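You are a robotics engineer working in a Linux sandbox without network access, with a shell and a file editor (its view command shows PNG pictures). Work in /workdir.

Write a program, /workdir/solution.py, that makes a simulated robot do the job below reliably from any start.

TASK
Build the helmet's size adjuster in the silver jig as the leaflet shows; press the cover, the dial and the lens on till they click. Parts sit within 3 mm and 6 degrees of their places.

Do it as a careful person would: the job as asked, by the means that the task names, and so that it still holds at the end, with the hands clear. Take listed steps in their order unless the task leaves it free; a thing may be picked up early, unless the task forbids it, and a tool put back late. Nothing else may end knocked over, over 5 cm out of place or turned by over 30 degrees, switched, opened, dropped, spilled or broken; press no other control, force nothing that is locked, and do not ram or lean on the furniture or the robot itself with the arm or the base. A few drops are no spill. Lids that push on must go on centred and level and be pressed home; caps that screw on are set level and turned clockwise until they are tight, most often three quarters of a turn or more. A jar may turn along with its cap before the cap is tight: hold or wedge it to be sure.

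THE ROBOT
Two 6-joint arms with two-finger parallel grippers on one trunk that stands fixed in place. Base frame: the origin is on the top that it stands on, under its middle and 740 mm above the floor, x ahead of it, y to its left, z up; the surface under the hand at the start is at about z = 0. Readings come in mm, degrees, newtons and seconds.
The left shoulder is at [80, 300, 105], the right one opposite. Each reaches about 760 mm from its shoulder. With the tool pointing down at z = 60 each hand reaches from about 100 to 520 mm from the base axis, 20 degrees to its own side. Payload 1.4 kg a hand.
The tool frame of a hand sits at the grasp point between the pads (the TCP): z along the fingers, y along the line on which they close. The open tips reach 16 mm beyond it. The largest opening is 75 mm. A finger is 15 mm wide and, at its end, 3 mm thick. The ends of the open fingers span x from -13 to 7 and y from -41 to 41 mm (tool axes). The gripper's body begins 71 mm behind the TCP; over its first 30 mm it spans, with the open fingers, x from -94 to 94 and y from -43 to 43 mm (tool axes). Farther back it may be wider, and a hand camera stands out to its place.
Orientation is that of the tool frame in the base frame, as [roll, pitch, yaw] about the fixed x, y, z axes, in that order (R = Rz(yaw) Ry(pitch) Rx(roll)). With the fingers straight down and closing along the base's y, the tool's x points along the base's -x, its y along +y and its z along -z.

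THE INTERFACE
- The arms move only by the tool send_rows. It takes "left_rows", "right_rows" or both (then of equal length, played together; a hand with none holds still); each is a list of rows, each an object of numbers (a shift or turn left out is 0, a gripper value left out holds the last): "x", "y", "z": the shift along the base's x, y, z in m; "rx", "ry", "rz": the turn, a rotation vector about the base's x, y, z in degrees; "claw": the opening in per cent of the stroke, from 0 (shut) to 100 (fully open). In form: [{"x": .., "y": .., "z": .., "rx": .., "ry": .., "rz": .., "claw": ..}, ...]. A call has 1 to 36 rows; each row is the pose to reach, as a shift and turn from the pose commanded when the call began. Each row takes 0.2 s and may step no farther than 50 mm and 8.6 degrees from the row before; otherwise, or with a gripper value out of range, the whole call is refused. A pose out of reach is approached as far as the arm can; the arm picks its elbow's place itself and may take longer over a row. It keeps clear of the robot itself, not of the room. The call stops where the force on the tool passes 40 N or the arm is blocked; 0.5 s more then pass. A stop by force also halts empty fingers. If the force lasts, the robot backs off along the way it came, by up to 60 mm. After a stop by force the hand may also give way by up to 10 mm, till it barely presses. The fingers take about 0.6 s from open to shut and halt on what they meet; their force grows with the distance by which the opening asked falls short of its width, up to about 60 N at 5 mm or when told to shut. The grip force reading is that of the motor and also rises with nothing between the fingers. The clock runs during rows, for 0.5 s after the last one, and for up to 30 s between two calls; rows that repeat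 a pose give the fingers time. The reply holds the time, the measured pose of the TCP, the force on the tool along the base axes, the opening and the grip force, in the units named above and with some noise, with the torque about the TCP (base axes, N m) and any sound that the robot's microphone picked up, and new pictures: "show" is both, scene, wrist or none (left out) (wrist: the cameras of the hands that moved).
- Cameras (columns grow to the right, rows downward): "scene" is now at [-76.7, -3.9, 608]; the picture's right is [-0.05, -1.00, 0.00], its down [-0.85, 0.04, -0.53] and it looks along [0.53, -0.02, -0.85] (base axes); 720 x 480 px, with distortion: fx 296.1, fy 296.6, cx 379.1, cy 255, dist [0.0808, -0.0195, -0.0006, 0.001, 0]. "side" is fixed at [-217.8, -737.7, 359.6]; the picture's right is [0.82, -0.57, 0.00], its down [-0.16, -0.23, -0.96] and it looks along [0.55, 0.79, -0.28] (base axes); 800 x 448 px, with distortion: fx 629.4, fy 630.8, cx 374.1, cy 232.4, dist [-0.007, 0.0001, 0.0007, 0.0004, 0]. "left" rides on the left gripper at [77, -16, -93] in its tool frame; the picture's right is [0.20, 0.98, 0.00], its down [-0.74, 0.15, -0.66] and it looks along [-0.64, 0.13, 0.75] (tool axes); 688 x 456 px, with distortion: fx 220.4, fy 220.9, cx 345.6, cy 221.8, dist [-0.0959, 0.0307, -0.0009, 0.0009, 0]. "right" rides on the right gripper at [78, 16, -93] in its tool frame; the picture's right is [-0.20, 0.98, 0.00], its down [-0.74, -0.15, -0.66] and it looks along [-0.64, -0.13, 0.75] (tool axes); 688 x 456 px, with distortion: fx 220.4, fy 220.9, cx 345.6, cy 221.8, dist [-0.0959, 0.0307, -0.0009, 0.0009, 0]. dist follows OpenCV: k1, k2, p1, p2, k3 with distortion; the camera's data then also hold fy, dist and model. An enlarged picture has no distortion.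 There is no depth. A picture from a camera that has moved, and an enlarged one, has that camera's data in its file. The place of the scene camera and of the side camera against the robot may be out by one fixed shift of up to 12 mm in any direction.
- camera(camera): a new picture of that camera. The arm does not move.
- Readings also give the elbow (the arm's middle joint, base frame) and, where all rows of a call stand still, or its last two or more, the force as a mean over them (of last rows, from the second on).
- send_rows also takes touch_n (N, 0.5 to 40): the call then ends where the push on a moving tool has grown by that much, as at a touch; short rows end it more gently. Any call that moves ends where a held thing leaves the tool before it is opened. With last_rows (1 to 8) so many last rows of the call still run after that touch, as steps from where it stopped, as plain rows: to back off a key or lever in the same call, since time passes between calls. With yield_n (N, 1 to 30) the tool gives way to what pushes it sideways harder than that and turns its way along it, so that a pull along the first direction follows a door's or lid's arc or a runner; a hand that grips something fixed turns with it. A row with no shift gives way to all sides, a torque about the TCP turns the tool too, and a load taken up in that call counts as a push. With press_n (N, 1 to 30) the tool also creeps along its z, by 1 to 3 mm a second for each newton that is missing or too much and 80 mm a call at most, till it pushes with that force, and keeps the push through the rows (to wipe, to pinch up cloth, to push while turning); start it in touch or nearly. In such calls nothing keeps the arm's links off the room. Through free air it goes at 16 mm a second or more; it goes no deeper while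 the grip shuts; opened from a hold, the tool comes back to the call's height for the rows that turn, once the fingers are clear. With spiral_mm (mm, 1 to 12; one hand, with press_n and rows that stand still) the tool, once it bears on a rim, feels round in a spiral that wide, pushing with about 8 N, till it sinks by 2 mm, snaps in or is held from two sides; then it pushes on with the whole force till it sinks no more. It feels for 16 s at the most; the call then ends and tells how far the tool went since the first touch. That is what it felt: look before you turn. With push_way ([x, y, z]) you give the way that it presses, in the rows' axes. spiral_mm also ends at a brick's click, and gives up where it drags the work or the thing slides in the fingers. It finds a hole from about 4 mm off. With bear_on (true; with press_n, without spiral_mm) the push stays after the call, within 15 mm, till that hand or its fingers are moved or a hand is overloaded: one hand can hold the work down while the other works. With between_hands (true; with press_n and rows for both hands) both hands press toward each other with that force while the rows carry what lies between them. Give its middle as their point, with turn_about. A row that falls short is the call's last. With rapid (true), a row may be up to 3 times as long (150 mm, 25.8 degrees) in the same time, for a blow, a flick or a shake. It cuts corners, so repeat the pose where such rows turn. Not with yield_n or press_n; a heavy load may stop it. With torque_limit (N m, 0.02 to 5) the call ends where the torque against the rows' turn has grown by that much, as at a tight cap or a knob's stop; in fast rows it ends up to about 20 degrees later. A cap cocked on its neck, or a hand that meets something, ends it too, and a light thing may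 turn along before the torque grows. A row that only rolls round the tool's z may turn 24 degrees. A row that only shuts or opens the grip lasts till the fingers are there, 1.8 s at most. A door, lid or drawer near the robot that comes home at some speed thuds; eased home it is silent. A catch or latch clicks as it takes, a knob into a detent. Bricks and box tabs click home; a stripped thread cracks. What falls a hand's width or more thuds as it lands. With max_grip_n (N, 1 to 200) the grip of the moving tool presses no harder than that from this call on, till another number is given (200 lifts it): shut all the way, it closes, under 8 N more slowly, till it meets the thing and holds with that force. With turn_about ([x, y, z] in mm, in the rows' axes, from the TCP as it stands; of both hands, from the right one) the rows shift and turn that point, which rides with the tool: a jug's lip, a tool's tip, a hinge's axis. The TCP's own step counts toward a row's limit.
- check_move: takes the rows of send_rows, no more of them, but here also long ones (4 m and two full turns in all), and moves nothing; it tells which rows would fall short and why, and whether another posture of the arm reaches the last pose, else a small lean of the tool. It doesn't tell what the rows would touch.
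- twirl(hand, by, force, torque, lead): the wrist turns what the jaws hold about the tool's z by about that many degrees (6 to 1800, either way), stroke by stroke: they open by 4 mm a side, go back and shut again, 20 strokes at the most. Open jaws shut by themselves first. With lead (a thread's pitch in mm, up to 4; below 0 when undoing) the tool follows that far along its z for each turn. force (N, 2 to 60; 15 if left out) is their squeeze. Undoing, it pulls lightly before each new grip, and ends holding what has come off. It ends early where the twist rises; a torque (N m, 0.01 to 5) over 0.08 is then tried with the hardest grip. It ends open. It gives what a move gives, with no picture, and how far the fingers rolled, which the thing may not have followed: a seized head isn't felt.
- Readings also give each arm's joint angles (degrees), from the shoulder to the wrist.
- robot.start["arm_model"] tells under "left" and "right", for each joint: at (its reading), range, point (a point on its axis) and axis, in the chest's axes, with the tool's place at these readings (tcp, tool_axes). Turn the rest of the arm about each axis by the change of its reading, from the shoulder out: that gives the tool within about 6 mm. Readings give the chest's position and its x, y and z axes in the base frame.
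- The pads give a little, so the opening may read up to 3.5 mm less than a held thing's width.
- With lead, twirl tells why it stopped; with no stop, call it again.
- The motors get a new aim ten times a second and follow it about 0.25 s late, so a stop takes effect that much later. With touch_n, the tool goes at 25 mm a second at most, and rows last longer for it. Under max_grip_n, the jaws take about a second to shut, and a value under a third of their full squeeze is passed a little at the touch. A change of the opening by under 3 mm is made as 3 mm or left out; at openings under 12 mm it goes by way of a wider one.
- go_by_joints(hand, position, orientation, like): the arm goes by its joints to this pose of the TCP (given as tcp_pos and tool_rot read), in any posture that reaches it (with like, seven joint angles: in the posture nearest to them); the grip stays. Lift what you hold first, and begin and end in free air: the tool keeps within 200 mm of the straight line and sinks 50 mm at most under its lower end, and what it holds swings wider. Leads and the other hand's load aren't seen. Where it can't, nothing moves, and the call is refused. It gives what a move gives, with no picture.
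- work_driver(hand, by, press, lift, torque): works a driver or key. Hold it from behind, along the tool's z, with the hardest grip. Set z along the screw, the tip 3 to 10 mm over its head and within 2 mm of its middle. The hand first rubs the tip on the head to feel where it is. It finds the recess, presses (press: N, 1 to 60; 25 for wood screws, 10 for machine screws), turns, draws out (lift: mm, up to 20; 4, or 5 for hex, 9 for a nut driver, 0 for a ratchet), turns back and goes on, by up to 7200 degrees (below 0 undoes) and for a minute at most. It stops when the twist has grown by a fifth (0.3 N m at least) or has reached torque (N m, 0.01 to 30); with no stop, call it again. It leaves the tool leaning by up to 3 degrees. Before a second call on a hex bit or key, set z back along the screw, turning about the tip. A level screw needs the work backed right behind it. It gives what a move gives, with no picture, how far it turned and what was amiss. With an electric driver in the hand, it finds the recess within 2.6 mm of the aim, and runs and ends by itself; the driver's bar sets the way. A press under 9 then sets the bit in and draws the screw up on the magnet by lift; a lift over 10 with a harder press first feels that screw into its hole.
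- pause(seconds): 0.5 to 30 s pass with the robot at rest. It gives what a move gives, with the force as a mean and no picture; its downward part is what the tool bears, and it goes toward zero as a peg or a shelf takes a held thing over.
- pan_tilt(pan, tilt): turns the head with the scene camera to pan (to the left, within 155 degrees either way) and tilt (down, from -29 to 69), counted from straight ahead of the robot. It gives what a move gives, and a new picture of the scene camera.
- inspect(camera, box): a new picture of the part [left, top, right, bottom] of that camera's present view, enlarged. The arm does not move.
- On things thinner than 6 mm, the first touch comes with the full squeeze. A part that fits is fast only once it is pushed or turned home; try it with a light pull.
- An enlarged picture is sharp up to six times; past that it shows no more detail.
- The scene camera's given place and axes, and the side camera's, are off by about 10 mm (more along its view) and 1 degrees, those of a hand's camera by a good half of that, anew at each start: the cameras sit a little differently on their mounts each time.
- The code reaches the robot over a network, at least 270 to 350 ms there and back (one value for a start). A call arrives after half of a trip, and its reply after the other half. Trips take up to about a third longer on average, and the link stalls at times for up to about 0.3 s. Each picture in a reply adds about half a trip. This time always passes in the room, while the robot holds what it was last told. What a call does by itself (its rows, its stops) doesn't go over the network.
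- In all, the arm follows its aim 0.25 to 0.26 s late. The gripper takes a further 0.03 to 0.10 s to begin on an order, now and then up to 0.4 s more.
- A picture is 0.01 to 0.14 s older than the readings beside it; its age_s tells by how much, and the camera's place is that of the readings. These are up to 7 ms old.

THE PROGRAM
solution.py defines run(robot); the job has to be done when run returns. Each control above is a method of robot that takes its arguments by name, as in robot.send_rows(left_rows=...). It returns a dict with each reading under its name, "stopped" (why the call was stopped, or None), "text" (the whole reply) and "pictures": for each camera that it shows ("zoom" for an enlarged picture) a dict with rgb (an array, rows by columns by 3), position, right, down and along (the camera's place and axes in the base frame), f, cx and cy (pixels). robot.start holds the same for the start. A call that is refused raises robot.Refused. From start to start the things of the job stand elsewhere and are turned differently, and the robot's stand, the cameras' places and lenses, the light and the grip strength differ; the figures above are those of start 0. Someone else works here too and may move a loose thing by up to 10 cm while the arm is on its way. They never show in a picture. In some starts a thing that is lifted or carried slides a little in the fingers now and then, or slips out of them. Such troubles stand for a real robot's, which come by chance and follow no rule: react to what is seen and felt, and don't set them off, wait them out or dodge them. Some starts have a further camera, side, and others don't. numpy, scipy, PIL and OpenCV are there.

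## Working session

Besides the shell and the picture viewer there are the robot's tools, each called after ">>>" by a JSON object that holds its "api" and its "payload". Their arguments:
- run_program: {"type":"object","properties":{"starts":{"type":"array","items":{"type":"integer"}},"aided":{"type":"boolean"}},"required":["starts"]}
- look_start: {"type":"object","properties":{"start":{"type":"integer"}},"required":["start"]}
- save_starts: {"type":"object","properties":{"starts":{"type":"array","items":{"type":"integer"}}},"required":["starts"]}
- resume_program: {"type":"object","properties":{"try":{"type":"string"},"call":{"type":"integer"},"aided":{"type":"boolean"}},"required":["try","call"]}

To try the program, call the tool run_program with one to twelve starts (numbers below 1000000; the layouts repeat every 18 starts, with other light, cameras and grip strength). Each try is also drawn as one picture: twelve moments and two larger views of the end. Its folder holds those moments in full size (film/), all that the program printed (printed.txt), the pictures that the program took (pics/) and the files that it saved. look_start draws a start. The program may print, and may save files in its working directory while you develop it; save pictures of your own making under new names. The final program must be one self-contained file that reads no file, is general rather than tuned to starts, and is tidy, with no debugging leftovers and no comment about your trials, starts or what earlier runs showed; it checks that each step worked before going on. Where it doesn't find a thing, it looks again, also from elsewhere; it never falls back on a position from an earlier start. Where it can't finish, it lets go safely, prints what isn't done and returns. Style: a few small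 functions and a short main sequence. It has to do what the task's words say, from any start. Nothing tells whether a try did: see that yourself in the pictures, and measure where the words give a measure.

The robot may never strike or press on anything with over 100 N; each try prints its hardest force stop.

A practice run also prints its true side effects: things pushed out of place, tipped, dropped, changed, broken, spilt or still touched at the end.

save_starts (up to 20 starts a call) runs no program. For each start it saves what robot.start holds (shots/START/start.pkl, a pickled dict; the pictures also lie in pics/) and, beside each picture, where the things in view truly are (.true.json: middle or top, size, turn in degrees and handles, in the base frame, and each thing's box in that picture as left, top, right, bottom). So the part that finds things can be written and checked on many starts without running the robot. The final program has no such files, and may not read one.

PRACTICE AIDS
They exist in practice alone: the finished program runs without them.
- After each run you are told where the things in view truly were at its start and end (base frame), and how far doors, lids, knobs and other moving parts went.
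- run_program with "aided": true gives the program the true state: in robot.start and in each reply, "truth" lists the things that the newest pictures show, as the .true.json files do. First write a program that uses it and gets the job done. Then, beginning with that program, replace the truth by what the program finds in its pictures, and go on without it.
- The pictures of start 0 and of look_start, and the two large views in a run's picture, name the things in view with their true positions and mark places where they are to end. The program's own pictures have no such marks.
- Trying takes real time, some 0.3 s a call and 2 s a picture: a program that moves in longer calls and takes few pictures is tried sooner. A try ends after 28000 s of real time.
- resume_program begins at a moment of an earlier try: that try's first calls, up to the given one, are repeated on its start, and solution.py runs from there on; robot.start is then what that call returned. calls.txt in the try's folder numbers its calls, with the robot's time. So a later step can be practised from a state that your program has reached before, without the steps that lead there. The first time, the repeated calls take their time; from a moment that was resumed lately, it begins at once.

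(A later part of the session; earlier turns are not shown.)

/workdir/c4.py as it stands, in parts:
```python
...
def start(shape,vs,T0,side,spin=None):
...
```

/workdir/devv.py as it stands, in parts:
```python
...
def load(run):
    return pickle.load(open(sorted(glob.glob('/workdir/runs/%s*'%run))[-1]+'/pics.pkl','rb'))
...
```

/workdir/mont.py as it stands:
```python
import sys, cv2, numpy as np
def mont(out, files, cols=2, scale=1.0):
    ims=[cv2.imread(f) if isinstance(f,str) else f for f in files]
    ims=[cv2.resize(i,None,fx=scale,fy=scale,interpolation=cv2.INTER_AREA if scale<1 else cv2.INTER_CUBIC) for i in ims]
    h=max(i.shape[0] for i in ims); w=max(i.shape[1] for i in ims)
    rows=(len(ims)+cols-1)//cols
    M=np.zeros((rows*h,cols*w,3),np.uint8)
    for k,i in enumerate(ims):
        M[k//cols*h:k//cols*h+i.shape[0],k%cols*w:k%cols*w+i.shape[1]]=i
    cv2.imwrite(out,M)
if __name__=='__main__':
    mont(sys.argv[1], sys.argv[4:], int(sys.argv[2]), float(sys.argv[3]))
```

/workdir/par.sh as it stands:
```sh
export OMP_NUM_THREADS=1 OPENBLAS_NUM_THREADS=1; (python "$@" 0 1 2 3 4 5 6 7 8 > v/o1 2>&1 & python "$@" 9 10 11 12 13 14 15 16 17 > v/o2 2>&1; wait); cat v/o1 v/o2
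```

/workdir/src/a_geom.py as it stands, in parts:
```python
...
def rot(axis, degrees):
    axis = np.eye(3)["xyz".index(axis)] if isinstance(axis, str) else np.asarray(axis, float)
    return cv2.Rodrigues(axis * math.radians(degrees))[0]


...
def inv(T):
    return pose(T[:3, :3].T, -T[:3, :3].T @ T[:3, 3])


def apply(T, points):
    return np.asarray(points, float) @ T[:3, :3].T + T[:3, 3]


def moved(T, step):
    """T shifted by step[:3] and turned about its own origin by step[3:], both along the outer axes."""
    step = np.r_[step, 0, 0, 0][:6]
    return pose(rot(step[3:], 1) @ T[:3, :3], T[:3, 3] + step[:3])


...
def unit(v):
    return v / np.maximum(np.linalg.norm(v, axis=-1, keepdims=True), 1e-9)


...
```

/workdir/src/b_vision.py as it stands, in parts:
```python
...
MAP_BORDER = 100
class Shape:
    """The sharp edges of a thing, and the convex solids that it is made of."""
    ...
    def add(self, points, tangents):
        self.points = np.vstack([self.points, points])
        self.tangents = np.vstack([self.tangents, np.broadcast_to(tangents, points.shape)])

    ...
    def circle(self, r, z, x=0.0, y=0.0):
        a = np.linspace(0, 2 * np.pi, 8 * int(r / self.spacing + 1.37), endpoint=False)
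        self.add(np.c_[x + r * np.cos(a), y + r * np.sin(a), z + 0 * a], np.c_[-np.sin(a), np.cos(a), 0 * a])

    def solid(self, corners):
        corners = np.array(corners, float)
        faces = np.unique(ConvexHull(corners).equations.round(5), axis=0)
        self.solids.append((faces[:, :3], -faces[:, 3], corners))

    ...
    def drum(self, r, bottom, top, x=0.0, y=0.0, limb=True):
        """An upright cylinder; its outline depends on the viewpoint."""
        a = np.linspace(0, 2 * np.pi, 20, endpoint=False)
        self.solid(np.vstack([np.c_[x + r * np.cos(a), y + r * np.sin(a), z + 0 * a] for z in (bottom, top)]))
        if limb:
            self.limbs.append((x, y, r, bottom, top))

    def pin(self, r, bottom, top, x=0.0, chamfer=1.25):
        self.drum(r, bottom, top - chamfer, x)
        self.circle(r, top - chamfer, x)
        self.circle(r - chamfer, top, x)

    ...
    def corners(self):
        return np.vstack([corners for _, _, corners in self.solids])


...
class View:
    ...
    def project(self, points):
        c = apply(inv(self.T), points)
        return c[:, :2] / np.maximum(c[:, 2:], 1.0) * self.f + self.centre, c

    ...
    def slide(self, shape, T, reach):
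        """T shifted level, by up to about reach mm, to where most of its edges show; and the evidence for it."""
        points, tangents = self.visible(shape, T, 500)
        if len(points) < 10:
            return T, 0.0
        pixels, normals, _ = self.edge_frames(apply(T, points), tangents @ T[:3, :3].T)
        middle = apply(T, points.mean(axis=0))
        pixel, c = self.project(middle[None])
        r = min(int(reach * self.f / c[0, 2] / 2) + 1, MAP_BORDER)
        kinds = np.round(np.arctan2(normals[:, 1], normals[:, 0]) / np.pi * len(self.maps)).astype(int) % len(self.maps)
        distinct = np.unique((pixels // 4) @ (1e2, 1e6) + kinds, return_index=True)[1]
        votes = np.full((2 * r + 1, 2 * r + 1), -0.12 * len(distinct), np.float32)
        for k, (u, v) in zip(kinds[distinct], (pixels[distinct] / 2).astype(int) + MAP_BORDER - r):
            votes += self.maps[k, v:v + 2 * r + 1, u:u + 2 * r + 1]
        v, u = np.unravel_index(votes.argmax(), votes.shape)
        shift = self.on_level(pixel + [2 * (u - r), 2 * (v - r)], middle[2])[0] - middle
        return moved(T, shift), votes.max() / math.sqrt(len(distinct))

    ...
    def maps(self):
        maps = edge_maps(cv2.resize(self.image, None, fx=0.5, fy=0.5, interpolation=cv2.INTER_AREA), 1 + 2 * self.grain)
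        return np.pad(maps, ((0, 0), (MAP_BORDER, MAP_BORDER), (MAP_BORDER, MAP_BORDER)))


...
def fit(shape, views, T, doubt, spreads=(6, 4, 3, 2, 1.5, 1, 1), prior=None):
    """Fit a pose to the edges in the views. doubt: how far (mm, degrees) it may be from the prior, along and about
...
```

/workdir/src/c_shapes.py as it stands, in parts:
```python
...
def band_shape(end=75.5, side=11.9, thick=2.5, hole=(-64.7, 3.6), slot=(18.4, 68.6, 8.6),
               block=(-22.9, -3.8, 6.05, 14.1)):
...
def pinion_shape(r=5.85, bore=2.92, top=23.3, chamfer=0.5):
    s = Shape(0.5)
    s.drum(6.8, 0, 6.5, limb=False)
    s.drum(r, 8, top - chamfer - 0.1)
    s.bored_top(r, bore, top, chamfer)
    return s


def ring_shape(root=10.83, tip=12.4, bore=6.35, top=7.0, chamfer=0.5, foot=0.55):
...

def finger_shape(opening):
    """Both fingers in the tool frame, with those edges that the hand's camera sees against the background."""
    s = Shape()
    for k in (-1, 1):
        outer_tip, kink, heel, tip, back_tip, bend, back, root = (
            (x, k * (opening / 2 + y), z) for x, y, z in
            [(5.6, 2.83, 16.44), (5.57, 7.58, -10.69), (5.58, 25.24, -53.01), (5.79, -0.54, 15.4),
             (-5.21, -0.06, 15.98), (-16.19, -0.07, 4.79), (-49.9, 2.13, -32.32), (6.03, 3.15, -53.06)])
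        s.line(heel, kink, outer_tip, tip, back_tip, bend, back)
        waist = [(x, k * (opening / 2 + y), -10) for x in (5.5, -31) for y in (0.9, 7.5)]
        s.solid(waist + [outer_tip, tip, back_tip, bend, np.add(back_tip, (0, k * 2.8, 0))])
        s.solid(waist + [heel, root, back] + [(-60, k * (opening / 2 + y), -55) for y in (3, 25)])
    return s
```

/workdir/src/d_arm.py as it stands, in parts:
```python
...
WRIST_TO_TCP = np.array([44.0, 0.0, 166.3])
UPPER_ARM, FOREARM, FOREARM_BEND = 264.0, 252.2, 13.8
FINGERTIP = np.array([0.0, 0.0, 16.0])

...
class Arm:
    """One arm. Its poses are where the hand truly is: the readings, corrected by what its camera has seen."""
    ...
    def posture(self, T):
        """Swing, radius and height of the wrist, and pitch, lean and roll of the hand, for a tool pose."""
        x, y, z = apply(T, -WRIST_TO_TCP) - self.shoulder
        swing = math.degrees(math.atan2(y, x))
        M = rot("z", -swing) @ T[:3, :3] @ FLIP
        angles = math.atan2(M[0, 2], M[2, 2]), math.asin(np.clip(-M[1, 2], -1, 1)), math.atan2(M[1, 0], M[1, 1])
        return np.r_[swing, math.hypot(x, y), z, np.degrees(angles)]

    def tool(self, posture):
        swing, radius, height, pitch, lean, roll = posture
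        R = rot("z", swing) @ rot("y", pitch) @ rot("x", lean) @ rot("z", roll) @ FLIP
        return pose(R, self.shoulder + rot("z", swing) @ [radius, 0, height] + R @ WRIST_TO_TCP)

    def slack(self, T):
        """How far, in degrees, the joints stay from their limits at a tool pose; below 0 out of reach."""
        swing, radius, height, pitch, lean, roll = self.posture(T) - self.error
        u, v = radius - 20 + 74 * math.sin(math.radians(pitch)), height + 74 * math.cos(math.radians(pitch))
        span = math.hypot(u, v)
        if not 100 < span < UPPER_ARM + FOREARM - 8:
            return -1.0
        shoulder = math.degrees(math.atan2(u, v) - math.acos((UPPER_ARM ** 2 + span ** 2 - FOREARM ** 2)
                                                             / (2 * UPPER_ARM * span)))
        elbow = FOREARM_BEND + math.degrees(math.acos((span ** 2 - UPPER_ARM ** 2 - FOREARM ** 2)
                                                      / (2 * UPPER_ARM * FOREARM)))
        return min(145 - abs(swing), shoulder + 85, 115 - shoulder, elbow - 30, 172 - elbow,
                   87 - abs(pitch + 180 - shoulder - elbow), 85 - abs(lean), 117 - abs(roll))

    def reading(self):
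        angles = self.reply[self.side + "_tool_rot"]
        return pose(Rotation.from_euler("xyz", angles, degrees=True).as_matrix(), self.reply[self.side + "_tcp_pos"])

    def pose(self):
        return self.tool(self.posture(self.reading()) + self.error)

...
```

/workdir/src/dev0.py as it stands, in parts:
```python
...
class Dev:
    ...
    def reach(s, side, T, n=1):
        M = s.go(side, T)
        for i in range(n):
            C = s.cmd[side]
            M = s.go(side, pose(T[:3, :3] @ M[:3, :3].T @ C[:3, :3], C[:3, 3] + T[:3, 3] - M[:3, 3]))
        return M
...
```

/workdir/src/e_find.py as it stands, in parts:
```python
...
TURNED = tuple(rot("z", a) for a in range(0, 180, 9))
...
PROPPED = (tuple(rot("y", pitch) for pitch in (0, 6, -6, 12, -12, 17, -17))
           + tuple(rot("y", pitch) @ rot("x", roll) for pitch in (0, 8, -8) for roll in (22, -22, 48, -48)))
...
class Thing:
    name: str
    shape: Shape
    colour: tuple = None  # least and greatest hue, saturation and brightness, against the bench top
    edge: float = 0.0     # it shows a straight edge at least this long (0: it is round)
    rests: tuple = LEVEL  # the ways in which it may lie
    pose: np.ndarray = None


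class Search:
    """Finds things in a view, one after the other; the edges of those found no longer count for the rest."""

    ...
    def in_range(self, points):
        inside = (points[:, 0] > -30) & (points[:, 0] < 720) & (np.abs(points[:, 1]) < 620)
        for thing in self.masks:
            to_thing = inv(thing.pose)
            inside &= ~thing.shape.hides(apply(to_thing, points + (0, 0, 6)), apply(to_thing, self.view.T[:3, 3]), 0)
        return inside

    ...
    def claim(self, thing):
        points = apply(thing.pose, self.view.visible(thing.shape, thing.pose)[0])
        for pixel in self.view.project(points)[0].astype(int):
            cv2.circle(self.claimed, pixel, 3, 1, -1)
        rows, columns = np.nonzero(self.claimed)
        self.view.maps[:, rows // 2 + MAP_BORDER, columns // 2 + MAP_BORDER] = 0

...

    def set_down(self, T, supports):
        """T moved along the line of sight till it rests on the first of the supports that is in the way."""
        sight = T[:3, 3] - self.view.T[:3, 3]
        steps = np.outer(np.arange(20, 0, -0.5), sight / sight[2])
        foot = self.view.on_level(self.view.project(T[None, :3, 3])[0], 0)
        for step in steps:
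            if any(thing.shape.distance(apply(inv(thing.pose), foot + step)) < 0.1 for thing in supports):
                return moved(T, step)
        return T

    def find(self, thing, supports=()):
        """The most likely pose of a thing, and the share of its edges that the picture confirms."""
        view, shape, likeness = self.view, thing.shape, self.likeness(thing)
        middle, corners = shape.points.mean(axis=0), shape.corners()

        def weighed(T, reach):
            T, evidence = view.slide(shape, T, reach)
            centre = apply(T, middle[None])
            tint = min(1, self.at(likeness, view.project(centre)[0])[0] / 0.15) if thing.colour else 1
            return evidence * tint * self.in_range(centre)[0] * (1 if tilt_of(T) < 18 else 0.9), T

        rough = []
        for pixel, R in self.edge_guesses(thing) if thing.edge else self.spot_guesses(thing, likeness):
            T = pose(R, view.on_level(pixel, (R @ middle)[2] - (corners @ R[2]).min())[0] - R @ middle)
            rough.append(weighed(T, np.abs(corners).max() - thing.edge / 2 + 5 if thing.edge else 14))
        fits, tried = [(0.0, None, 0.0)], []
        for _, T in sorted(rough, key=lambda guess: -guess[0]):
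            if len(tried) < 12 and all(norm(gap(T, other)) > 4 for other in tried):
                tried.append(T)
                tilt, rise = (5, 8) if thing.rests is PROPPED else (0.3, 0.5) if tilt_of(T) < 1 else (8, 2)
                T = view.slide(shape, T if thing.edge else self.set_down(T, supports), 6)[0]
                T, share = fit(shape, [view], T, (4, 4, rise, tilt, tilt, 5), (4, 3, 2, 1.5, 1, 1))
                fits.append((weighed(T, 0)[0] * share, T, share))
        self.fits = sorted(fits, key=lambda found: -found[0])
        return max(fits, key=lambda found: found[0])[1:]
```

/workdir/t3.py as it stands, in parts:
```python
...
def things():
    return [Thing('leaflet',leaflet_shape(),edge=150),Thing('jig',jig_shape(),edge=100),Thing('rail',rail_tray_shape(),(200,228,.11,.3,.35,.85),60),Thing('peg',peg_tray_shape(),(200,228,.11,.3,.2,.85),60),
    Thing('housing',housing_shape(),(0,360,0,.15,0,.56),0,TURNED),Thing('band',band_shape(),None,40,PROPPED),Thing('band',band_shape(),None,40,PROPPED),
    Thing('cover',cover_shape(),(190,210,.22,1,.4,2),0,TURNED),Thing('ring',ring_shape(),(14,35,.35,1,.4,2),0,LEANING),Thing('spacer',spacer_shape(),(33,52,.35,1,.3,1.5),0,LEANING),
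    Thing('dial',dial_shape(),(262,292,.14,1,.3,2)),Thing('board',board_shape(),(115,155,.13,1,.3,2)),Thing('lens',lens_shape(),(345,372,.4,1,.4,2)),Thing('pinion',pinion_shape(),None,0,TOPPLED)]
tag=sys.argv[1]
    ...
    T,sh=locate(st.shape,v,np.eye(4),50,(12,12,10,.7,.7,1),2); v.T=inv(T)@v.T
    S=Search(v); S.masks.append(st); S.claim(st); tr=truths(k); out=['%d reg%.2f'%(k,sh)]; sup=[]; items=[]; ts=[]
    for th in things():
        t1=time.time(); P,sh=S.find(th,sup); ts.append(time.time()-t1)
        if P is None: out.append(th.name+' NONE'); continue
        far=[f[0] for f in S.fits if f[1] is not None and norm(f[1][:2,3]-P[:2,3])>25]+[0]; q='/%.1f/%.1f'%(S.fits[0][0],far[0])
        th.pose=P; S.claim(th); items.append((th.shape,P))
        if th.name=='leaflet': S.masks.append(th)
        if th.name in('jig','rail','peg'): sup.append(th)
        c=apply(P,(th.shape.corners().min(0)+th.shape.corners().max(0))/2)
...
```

```bash
cd /workdir && python - <<'E'
s=open('src/b_vision.py').read()
s=s.replace("return moved(T, shift), votes.max() / math.sqrt(len(distinct))","return moved(T, shift), votes.max() * c[0, 2] / self.f")
s=s.replace('''    def pin(self''','''    def beam(self, a, b, r):
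        self.solid([np.add(end, r * np.array(k)) for end in (a, b) for k in itertools.product((-1, 1), repeat=3)])

    def pin(self''')
open('src/b_vision.py','w').write(s)

s=open('src/c_shapes.py').read()
s=s.replace('''def finger_shape(''','''def sketch(bore, *steps):
    """How a toothed round part looks from afar: smooth steps (radius, bottom, top) and a bore."""
    s = Shape(0.7)
    for r, bottom, top in steps:
        s.drum(r, bottom, top)
        s.circle(r + 0.05, bottom)
        s.circle(r + 0.05, top)
    s.circle(bore, steps[-1][2])
    return s


def finger_shape(''')
open('src/c_shapes.py','w').write(s)

s=open('src/d_arm.py').read()
old=s[s.index('    def slack(self, T):'):s.index('    def reading(self):')]
new='''    def joints(self, T):
        """The six joint angles for a tool pose, or None if the arm is too short."""
        swing, radius, height, pitch, lean, roll = self.posture(T) - self.error
        u, v = radius - 20 + 74 * math.sin(math.radians(pitch)), height + 74 * math.cos(math.radians(pitch))
        span = math.hypot(u, v)
        if not 100 < span < UPPER_ARM + FOREARM - 8:
            return None
        shoulder = math.degrees(math.atan2(u, v) - math.acos((UPPER_ARM ** 2 + span ** 2 - FOREARM ** 2)
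                                                             / (2 * UPPER_ARM * span)))
        elbow = FOREARM_BEND + math.degrees(math.acos((span ** 2 - UPPER_ARM ** 2 - FOREARM ** 2)
                                                      / (2 * UPPER_ARM * FOREARM)))
        return np.array([swing, shoulder, elbow, pitch + 180 - shoulder - elbow, lean, roll])

    def slack(self, T):
        """How far, in degrees, the joints stay from their limits at a tool pose; below 0 out of reach."""
        joints = self.joints(T)
        return -1.0 if joints is None else min((joints - JOINT_RANGE[0]).min(), (JOINT_RANGE[1] - joints).min())

    def bones(self, T):
        """Shoulder, elbow, both wrist joints and the back of the gripper, for a tool pose within reach."""
        swing, shoulder, _, _, _, _ = self.joints(T)
        turn, wrist = rot("z", swing), apply(T, -WRIST_TO_TCP)
        root = self.shoulder + turn @ (20, 0, 0)
        return np.array([root, root + turn @ rot("y", shoulder) @ (0, 0, UPPER_ARM),
                         wrist + turn @ rot("y", self.posture(T)[3]) @ (0, 0, 74), wrist, apply(T, (-44, 0, -110))])

    def bulk(self):
        """The room that the arm takes up now."""
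        s, bones = Shape(), self.bones(self.pose())
        for a, b in zip(bones, [*bones[1:], self.pose()[:3, 3]]):
            s.beam(a, b, 36)
        return s

'''
s=s.replace(old,new).replace('''FINGERTIP =''','''JOINT_RANGE = np.array([(-145, -85, 30, -87, -85, -117), (145, 115, 172, 87, 85, 117)])
FINGERTIP =''')
open('src/d_arm.py','w').write(s)

s=open('src/e_find.py').read()
s=s.replace("if thing.edge else 14))","if thing.edge else 6 + 0.6 * corners.max()))")
open('src/e_find.py','w').write(s)
s=open('t3.py').read()
s=s.replace("Thing('ring',ring_shape()","Thing('ring',sketch(6.6,(11.6,.5,6.8))").replace("Thing('pinion',pinion_shape()","Thing('pinion',sketch(3,(6.5,0,7),(5.7,7,23.2))")
s=s.replace("S.claim(st);","S.claim(st); S.masks+=[Thing('arm',fakearm(k,sd,tag).bulk(),pose=np.eye(4)) for sd in ('left','right')];").replace("%.1f/%.1f","%.0f/%.0f")
open('t3.py','w').write(s)
open('devv.py','a').write('''
class FakeRobot:
    def __init__(s,k): s.start=pickle.load(open('/workdir/shots/%d/start.pkl'%k,'rb'))
def fakearm(k,side,tag='p'):
    a=Arm(FakeRobot(k),side)
    if tag=='p':
        T=a.tool([110*a.sign,280,200,0,0,0]); a.reply=dict(a.reply); a.reply[side+'_tcp_pos']=T[:3,3]; a.reply[side+'_tool_rot']=Rotation.from_matrix(T[:3,:3]).as_euler('xyz',degrees=True)
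    return a
''')
E
python - <<'E'
import sys; sys.path.insert(0,'/workdir')
from devv import *
a=fakearm(0,'left','s'); print(a.joints(a.pose()), a.reply['left_joint angles'], a.bones(a.pose()), a.reply['left_elbow'], a.reply.keys())
E
bash par.sh t3.py p | sed 's/ 0\./ ./g; s/lea.*hou/hou/; s/spa.*pin/pin/'
```

```text
[-0.36 25.57 75.87 79.26 -0.4   0.36] [0.4, 25.6, 0.0, 75.8, 79.3, 89.6, 0.3] [[ 80.   299.87 105.  ]
 [193.95 299.15 343.14]
 [445.93 297.56 353.54]
 [445.03 297.56 279.55]
 [444.34 297.17 223.25]] [193.9, 298.9, 343.1] dict_keys(['stopped', 'text', 'clock', 'left_tcp_pos', 'left_tool_rot', 'left_ft_force', 'left_wrist_torque', 'left_opening', 'left_gripper_force', 'left_joint angles', 'left_elbow', 'right_tcp_pos', 'right_tool_rot', 'right_ft_force', 'right_wrist_torque', 'right_opening', 'right_gripper_force', 'right_joint angles', 'right_elbow', 'chest position', 'chest axes', 'head pan, tilt', 'pictures', 'arm_model'])
0 reg0.91 hou .58/10/1 ban .70/27/6 ban .71/20/6 cov .74/26/1 rin .94/26/0 pin .69/14/2 15s [0.5 1.1 .9 .8 1.2 3.2 2.6 .5 .3 .6 .1 .1 .1 2.1]
1 reg0.92 hou .78/27/6 ban .82/41/35 ban .79/35/0 cov .78/29/0 rin .92/31/0 pin .67/15/1 14s 
2 reg0.90 hou .60/22/1 ban .77/23/14 [e7 z-7 t1/0] ban .71/17/14 [e338 z14 t54/0] cover NONE rin .87/29/0 pin .68/12/4 12s 
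3 reg0.91 hou .66/24/6 ban .68/28/25 [e3 z-5 t2/2] ban .68/25/17 cov .90/30/1 rin .87/22/0 [e3 z0 t5/0] pin .65/10/2 14s 
4 reg0.91 hou .61/17/4 ban .67/26/24 [e2 z-4 t6/6] ban .60/24/19 [e4 z-8 t4/2] cov .83/34/1 rin .93/21/0 pin .65/13/1 15s 
5 reg0.91 hou .64/25/7 ban .71/32/0 [e3 z6 t1/0] ban .70/16/14 [e134 z18 t53/0] cov .82/31/1 rin .88/16/0 pin .70/9/4 13s 
6 reg0.91 housing NONE ban .72/31/18 [e6 z-11 t15/14] ban .64/18/13 [e805 z10 t47/14] cov .72/20/0 rin .83/27/-0 [e2 z0 t4/0] pin .69/11/4 14s 
7 reg0.91 hou .55/17/5 ban .67/27/20 [e5 z-7 t6/4] ban .63/20/15 cov .76/29/0 rin .85/29/0 pin .67/6/1 13s 
8 reg0.91 hou .70/22/5 ban .65/23/15 ban .66/16/15 [e311 z-1 t52/7] cov .92/35/1 rin .94/31/0 pin .64/9/3 13s 
9 reg0.91 hou .68/19/1 ban .61/18/11 [e8 z-9 t5/8] ban .66/11/11 [e137 z-5 t54/10] cov .82/32/0 rin .95/21/0 pin .58/9/4 14s 
10 reg0.92 hou .63/23/6 ban .84/32/18 ban .57/20/18 [e391 z3 t30/0] cov .95/41/0 rin .93/21/0 pin .59/12/2 16s 
11 reg0.90 hou .75/24/1 ban .72/31/25 ban .72/30/15 [e4 z-9 t8/5] cov .86/39/0 rin .88/23/0 pin .58/4/2 14s 
12 reg0.91 hou .60/22/6 ban .66/26/22 [e7 z13 t5/0] ban .75/22/17 [e11 z14 t2/0] cov .76/30/0 rin .94/19/0 pin .59/8/2 14s 
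13 reg0.90 hou .69/24/1 ban .68/25/21 ban .63/21/15 cov .88/35/0 rin .93/20/0 pin .69/15/2 16s 
14 reg0.90 hou .66/16/1 ban .72/26/19 ban .64/19/18 [e317 z10 t47/5] cov .76/29/0 rin .94/20/0 pin .68/11/2 14s 
15 reg0.90 hou .65/22/6 ban .76/31/21 [e3 z-5 t9/7] ban .63/22/16 [e3 z-5 t17/17] cov .93/34/1 rin .93/18/0 pin .69/13/2 12s 
16 reg0.90 hou .68/24/8 ban .77/37/25 [e6 z7 t2/0] ban .70/25/19 [e7 z-13 t6/7] cov .77/31/0 rin .82/24/0 [e3 z0 t4/0] pin .62/11/1 15s 
17 reg0.90 hou .69/19/11 ban .73/31/23 [e3 z-4 t11/10] ban .62/23/17 cov .60/11/0 rin .93/21/0 pin .62/11/2 14s 
```

```bash
cd /workdir && python - <<'E'
s=open('src/e_find.py').read()
old=s[s.index('    def set_down('):s.index('    def find(self')]
new='''    def set_down(self, shape, T, supports):
        """T moved along the line of sight to the lowest place where the shape sinks into nothing."""
        sight, points = T[:3, 3] - self.view.T[:3, 3], apply(T, shape.points[::3])
        lifts = np.arange(0, 30, 0.5) - apply(T, shape.corners())[:, 2].min()
        near = [thing for thing in supports if thing.distance(points).min() < 30]
        for step in np.outer(lifts, sight / sight[2]):
            if all(thing.distance(points + step).min() > -1 for thing in near):
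                break
        return moved(T, step)

'''
s=s.replace(old,new)
s=s.replace('''    pose: np.ndarray = None
''','''    pose: np.ndarray = None

    def distance(self, points):
        return self.shape.distance(apply(inv(self.pose), points))
''')
s=s.replace('''                T = view.slide(shape, T if thing.edge else self.set_down(T, supports), 6)[0]
                T, share = fit(shape, [view], T, (4, 4, rise, tilt, tilt, 5), (4, 3, 2, 1.5, 1, 1))
''','''                for rise, spreads in (rise, (4, 3, 2)), (1, (2, 1.5, 1, 1)):
                    T = view.slide(shape, self.set_down(shape, T, supports), 4)[0]
                    T, share = fit(shape, [view], T, (4, 4, rise, tilt, tilt, 5), spreads)
''')
s=s.replace('''            return evidence * tint *''','''            facing = min(1, T[:3, 2] @ unit(view.T[:3, 3] - centre[0]) / 0.5) if thing.edge else 1
            return evidence * tint * facing *''')
s=s.replace('''        rows, columns = np.nonzero''','''        for _, _, corners in thing.shape.solids:
            hull = cv2.convexHull(np.int32(self.view.project(apply(thing.pose, corners))[0]))
            cv2.polylines(self.claimed, [hull], True, 1, 5)
        rows, columns = np.nonzero''')
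open('src/e_find.py','w').write(s)
s=open('t3.py').read()
s=s.replace("Thing('band',band_shape(),None,40,PROPPED),Thing('band',band_shape(),None,40,PROPPED),\n","\n").replace("0,TURNED),Thing('ring'","0,TURNED),Thing('band',band_shape(),None,40,PROPPED),Thing('band',band_shape(),None,40,PROPPED),Thing('ring'")
s=s.replace("if th.name in('jig','rail','peg')","if th.name in('jig','rail','peg','cover','housing')").replace("P,sh=S.find(th,sup)","P,sh=S.find(th,[] if th.name in('rail','peg') else sup)")
open('t3.py','w').write(s)
E
bash par.sh t3.py p | sed 's/ 0\./ ./g; s/lea.*hou/hou/; s/spa.*pin/pin/'
```

```text
0 reg0.91 hou .62/10/1 cov .74/26/2 ban .70/27/0 ban .71/17/6 rin .95/25/0 [e7 z-7 t0/0] pin .69/14/1 13s [0.5 1.1 .8 .6 1.  .5 2.1 1.6 .3 .7 .1 .1 .1 2. ]
1 reg0.92 hou .78/27/6 cov .78/30/0 ban .82/41/36 ban .79/36/0 rin .94/32/0 [e6 z-7 t0/0] pin .67/15/1 12s 
2 reg0.90 hou .60/22/1 cover NONE ban .76/22/7 ban .36/8/8 [e372 z6 t63/0] rin .89/29/0 [e5 z-6 t3/0] pin .68/12/4 11s 
3 reg0.91 hou .66/24/6 cov .89/30/1 ban .69/27/25 ban .67/25/5 rin .86/21/0 [e2 z-1 t4/0] pin .65/10/0 13s 
4 reg0.91 hou .61/18/4 cov .84/34/1 ban .68/23/22 ban .58/22/18 [e5 z1 t6/2] rin .94/10/0 [e3 z-5 t2/0] pin .61/7/1 14s 
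5 reg0.91 hou .64/22/7 cov .83/31/1 ban .70/32/0 [e3 z6 t1/0] ban .70/13/5 rin .88/12/0 pin .70/10/1 12s 
6 reg0.91 hou .37/7/0 [e147 z-1 t0/0] cov .73/25/0 ban .41/13/13 [e779 z14 t15/14] ban .34/11/11 [e760 z16 t17/14] rin .83/28/-0 [e1 z-1 t5/0] pin .69/12/4 14s 
7 reg0.91 hou .68/22/5 cov .76/31/1 ban .65/22/19 ban .63/19/7 rin .89/30/0 [e5 z-7 t2/0] pin .67/6/1 13s 
8 reg0.91 hou .70/22/5 cov .93/35/1 ban .65/23/17 ban .59/17/8 rin .96/31/0 [e5 z-7 t2/0] pin .63/9/2 13s 
9 reg0.91 hou .68/19/1 cov .82/33/0 ban .60/17/6 ban .40/6/5 [e141 z-4 t53/10] rin .96/10/0 [e3 z-3 t2/0] pin .58/9/3 12s 
10 reg0.92 hou .63/23/6 cov .95/40/0 ban .83/29/20 ban .57/20/17 [e390 z5 t30/0] rin .94/12/0 [e3 z-4 t1/0] pin .59/12/2 14s 
11 reg0.90 hou .74/24/1 cov .86/39/0 ban .70/30/18 [e5 z9 t3/0] ban .68/24/16 rin .88/20/0 [e3 z-4 t23/23] pin .61/3/3 [e5 z5 t96/95] 13s 
12 reg0.91 hou .60/22/6 cov .77/30/0 ban .64/26/21 ban .73/21/7 rin .96/9/0 [e12 z-15 t0/0] pin .59/9/1 13s 
13 reg0.90 hou .69/24/1 cov .88/35/0 ban .68/25/15 ban .54/15/14 [e359 z16 t30/0] rin .93/13/0 [e4 z-4 t1/0] pin .69/15/3 14s 
14 reg0.90 hou .65/16/1 cov .77/30/0 ban .71/24/21 ban .72/21/14 rin .95/11/0 [e2 z-4 t2/0] pin .68/11/1 14s 
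15 reg0.90 hou .65/22/5 cov .93/34/2 ban .55/19/0 ban .63/16/4 rin .94/9/0 [e14 z-15 t0/0] pin .69/13/1 13s 
16 reg0.90 hou .68/24/8 cov .78/31/0 ban .79/36/21 ban .68/21/18 rin .83/23/0 [e3 z-8 t0/0] pin .63/9/2 14s 
17 reg0.90 hou .69/19/10 cov .57/13/2 ban .63/23/17 ban .58/17/7 rin .94/19/0 [e8 z-11 t22/22] pin .62/11/1 13s 
```

```bash
cd /workdir && python - <<'E'
from devv import *
ims=[cv2.resize(cv2.imread('v/f%d.jpg'%k),None,fx=.5,fy=.5,interpolation=cv2.INTER_AREA) for k in (6,10,13,9)]
ims+=[cv2.resize(cv2.imread('panos/6p.jpg')[180:640,250:900],None,fx=1,fy=1),cv2.resize(cv2.imread('panos/9p.jpg')[180:410,750:1200],None,fx=2,fy=2)]
mont('v/a.png',ims,2)
E
```

```text
(no output)
```

View /workdir/v/a.png

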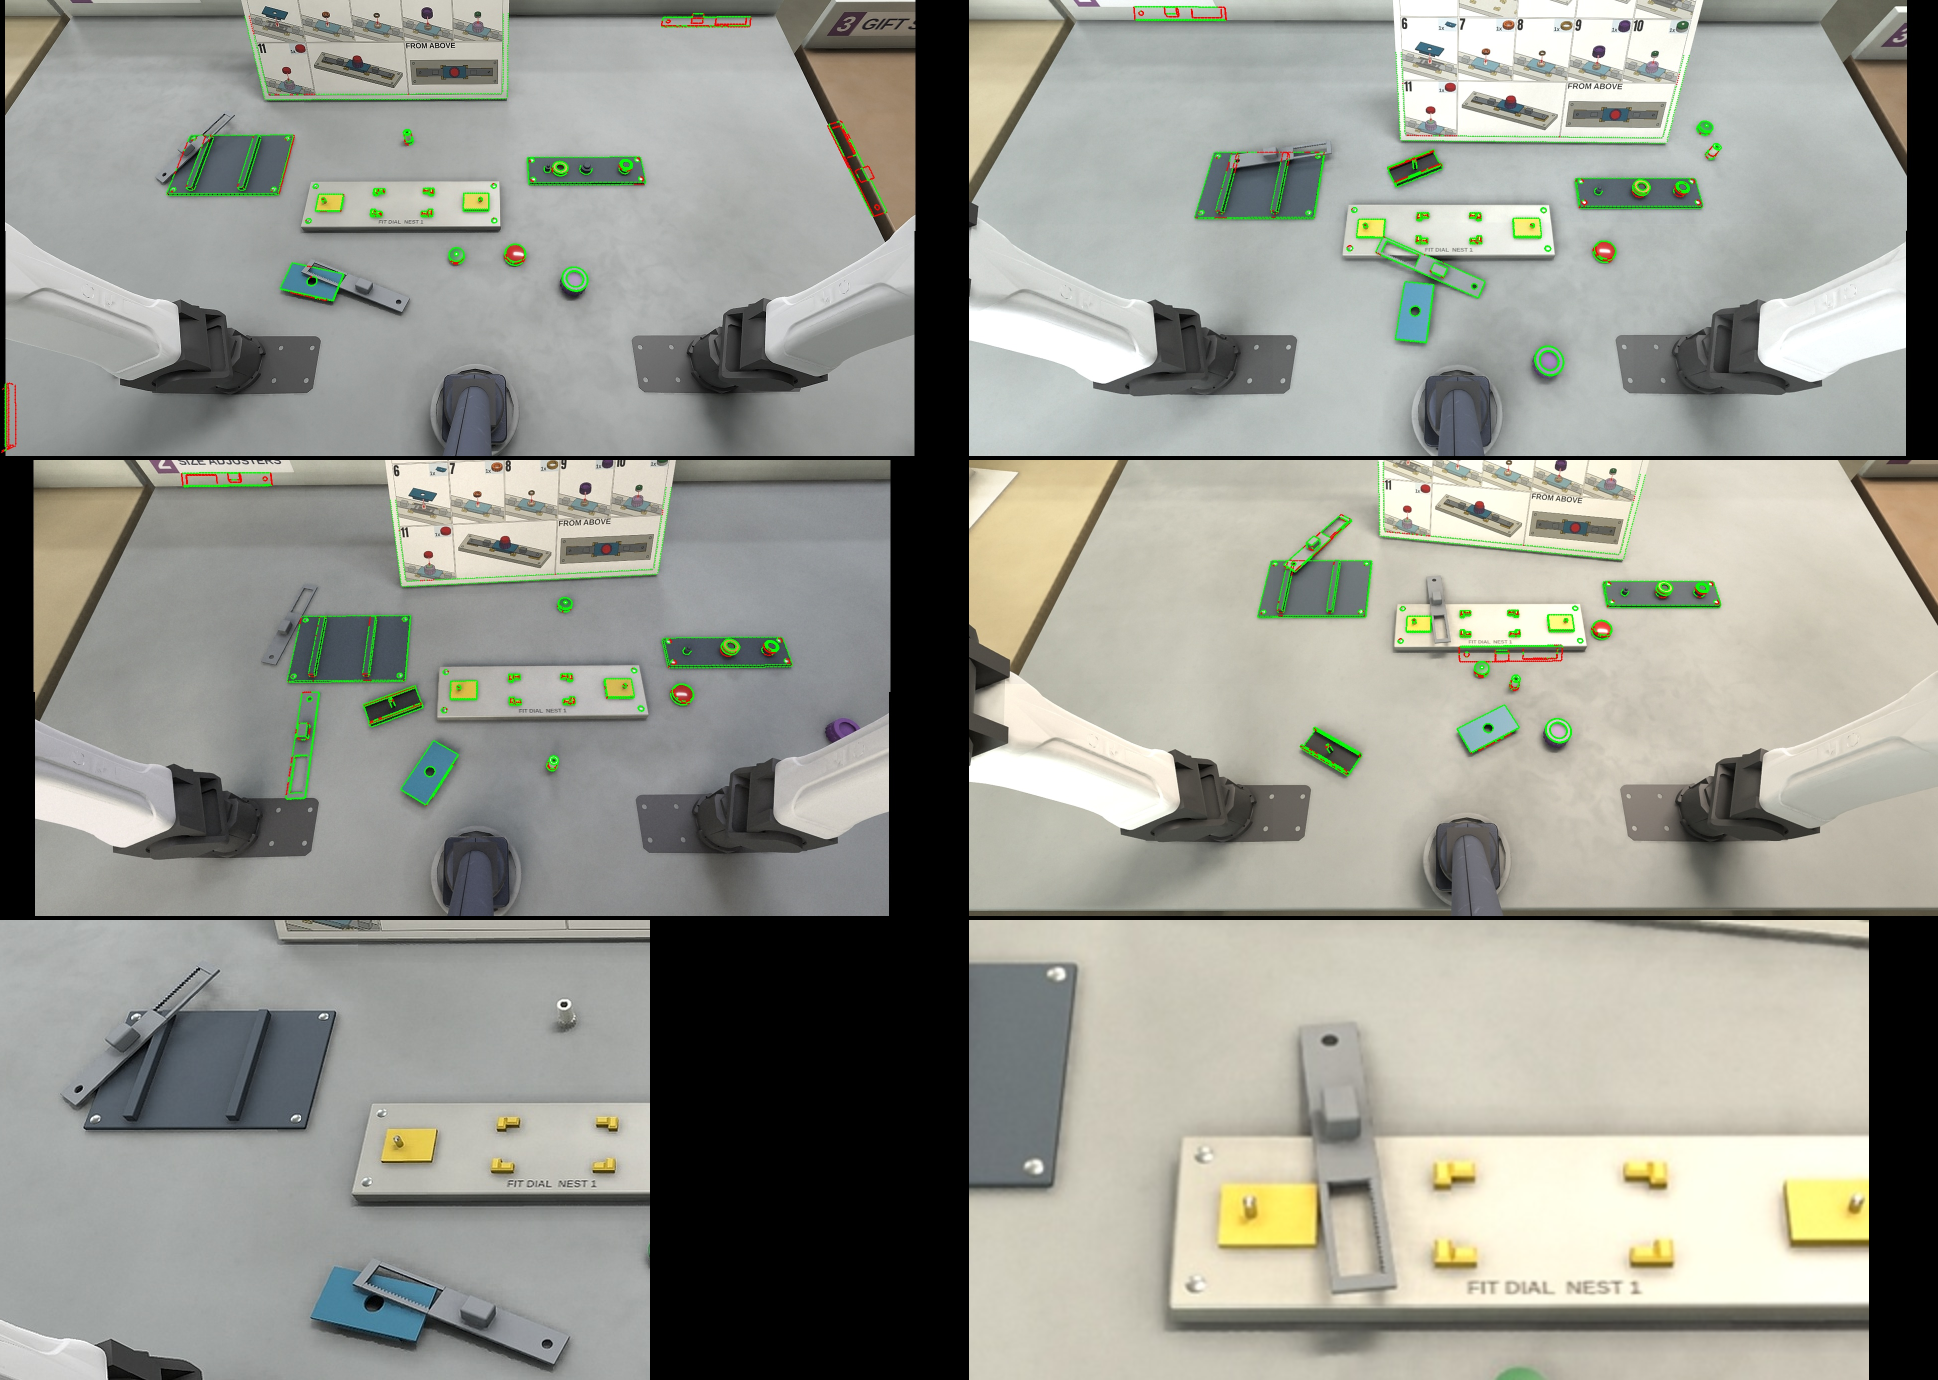

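```bash
cd /workdir && python - <<'E'
s=open('src/b_vision.py').read()
old=s[s.index('        votes = np.full('):s.index('        v, u = np.unravel')]
new='''        sums = np.zeros((2, 2 * r + 1, 2 * r + 1), np.float32)
        lengthwise = np.abs(tangents[distinct, 0]) > 0.7
        for group, k, (u, v) in zip(lengthwise, kinds[distinct], (pixels[distinct] / 2).astype(int) + MAP_BORDER - r):
            sums[int(group)] += self.maps[k, v:v + 2 * r + 1, u:u + 2 * r + 1]
        sums -= 0.08 * np.bincount(lengthwise, minlength=2)[:, None, None]
        votes = 2 * np.sqrt(sums.clip(0.1).prod(axis=0))
'''
open('src/b_vision.py','w').write(s.replace(old,new))
s=open('src/e_find.py').read()
s=s.replace('''apply(T, shape.points[::3])
''','''apply(T, np.r_[shape.points[::3], shape.points[::3] + (0, 0, 2)])
''')
s=s.replace("(points[:, 0] < 720) & (np.abs(points[:, 1]) < 620)","(points[:, 0] < 670) & (np.abs(points[:, 1]) < 600)")
open('src/e_find.py','w').write(s)
s=open('t3.py').read()
s=s.replace("        if P is None:","        if P is None or sh<.42:")
open('t3.py','w').write(s)
E
bash par.sh t3.py p | sed 's/ 0\./ ./g; s/lea.*hou/hou/; s/spa.*pin/pin/'
```

```text
0 reg0.91 hou .62/13/2 cov .74/28/3 ban .70/28/16 [e2 z3 t1/0] ban .71/19/3 rin .95/28/0 pin .69/15/2 13s [0.5 1.2 .9 .7 1.  .5 2.2 1.6 .3 .8 .1 .1 .1 2.2]
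1 reg0.92 hou .78/26/2 cov .78/32/0 ban .82/30/30 ban .79/30/0 rin .92/34/0 pin .67/17/3 13s 
2 reg0.90 hou .59/22/1 cover NONE ban .76/25/0 ban .57/9/4 [e8 z22 t18/0] rin .87/31/0 pin .68/14/0 12s 
3 reg0.91 hou .66/23/6 cov .89/32/2 ban .69/27/27 ban .68/27/0 rin .86/22/0 [e2 z-1 t4/0] pin .65/13/0 15s 
4 reg0.91 hou .61/18/4 cov .83/35/2 ban .58/23/21 ban .68/21/0 rin .94/13/0 [e3 z-5 t2/0] pin .62/9/1 14s 
5 reg0.91 hou .64/22/4 cov .83/34/2 ban .70/27/0 [e3 z6 t1/0] ban .70/11/4 rin .88/14/0 pin .70/12/2 12s 
6 reg0.91 housing NONE cov .73/27/0 ban .69/22/14 ban .58/15/0 [e1 z-3 t13/11] rin .83/30/0 [e1 z-1 t5/0] pin .69/14/2 12s 
7 reg0.91 hou .68/24/3 cov .76/34/3 ban .65/22/18 ban .63/18/0 rin .85/31/0 pin .67/8/2 13s 
8 reg0.91 hou .69/25/3 cov .93/37/2 ban .65/20/17 ban .58/17/5 [e6 z3 t6/7] rin .95/34/0 pin .63/11/2 13s 
9 reg0.91 hou .68/21/2 cov .82/34/0 ban .76/19/18 ban .60/18/0 rin .96/13/0 [e3 z-3 t2/0] pin .58/11/2 13s 
10 reg0.92 hou .63/25/4 cov .95/43/3 ban .83/30/0 ban .68/13/5 rin .94/14/0 [e3 z-4 t1/0] pin .59/14/0 14s 
11 reg0.90 hou .75/25/3 cov .86/41/0 ban .72/27/25 [e4 z8 t3/0] ban .68/25/0 rin .88/22/0 pin .60/5/2 [e5 z4 t96/95] 14s 
12 reg0.91 hou .60/24/5 cov .77/33/0 ban .66/24/24 [e3 z6 t3/0] ban .72/24/0 [e6 z7 t2/0] rin .94/10/0 [e2 z-5 t0/0] pin .59/10/2 14s 
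13 reg0.90 hou .69/25/1 cov .88/37/3 ban .68/22/20 ban .60/20/0 rin .93/15/0 [e3 z-3 t1/0] pin .69/17/2 14s 
14 reg0.90 hou .65/18/2 cov .77/32/0 ban .71/26/23 ban .72/23/0 rin .95/13/0 [e2 z-4 t2/0] pin .68/14/2 13s 
15 reg0.90 hou .65/24/4 cov .93/37/3 ban .56/18/15 ban .63/16/0 rin .91/11/0 [e3 z-4 t0/0] pin .69/15/2 13s 
16 reg0.90 hou .68/24/4 cov .78/33/0 ban .79/34/20 ban .67/20/0 rin .83/25/0 pin .63/11/3 13s 
17 reg0.90 hou .69/22/5 cov .57/15/0 ban .62/23/15 ban .58/16/0 rin .93/21/0 pin .62/13/2 13s 
```

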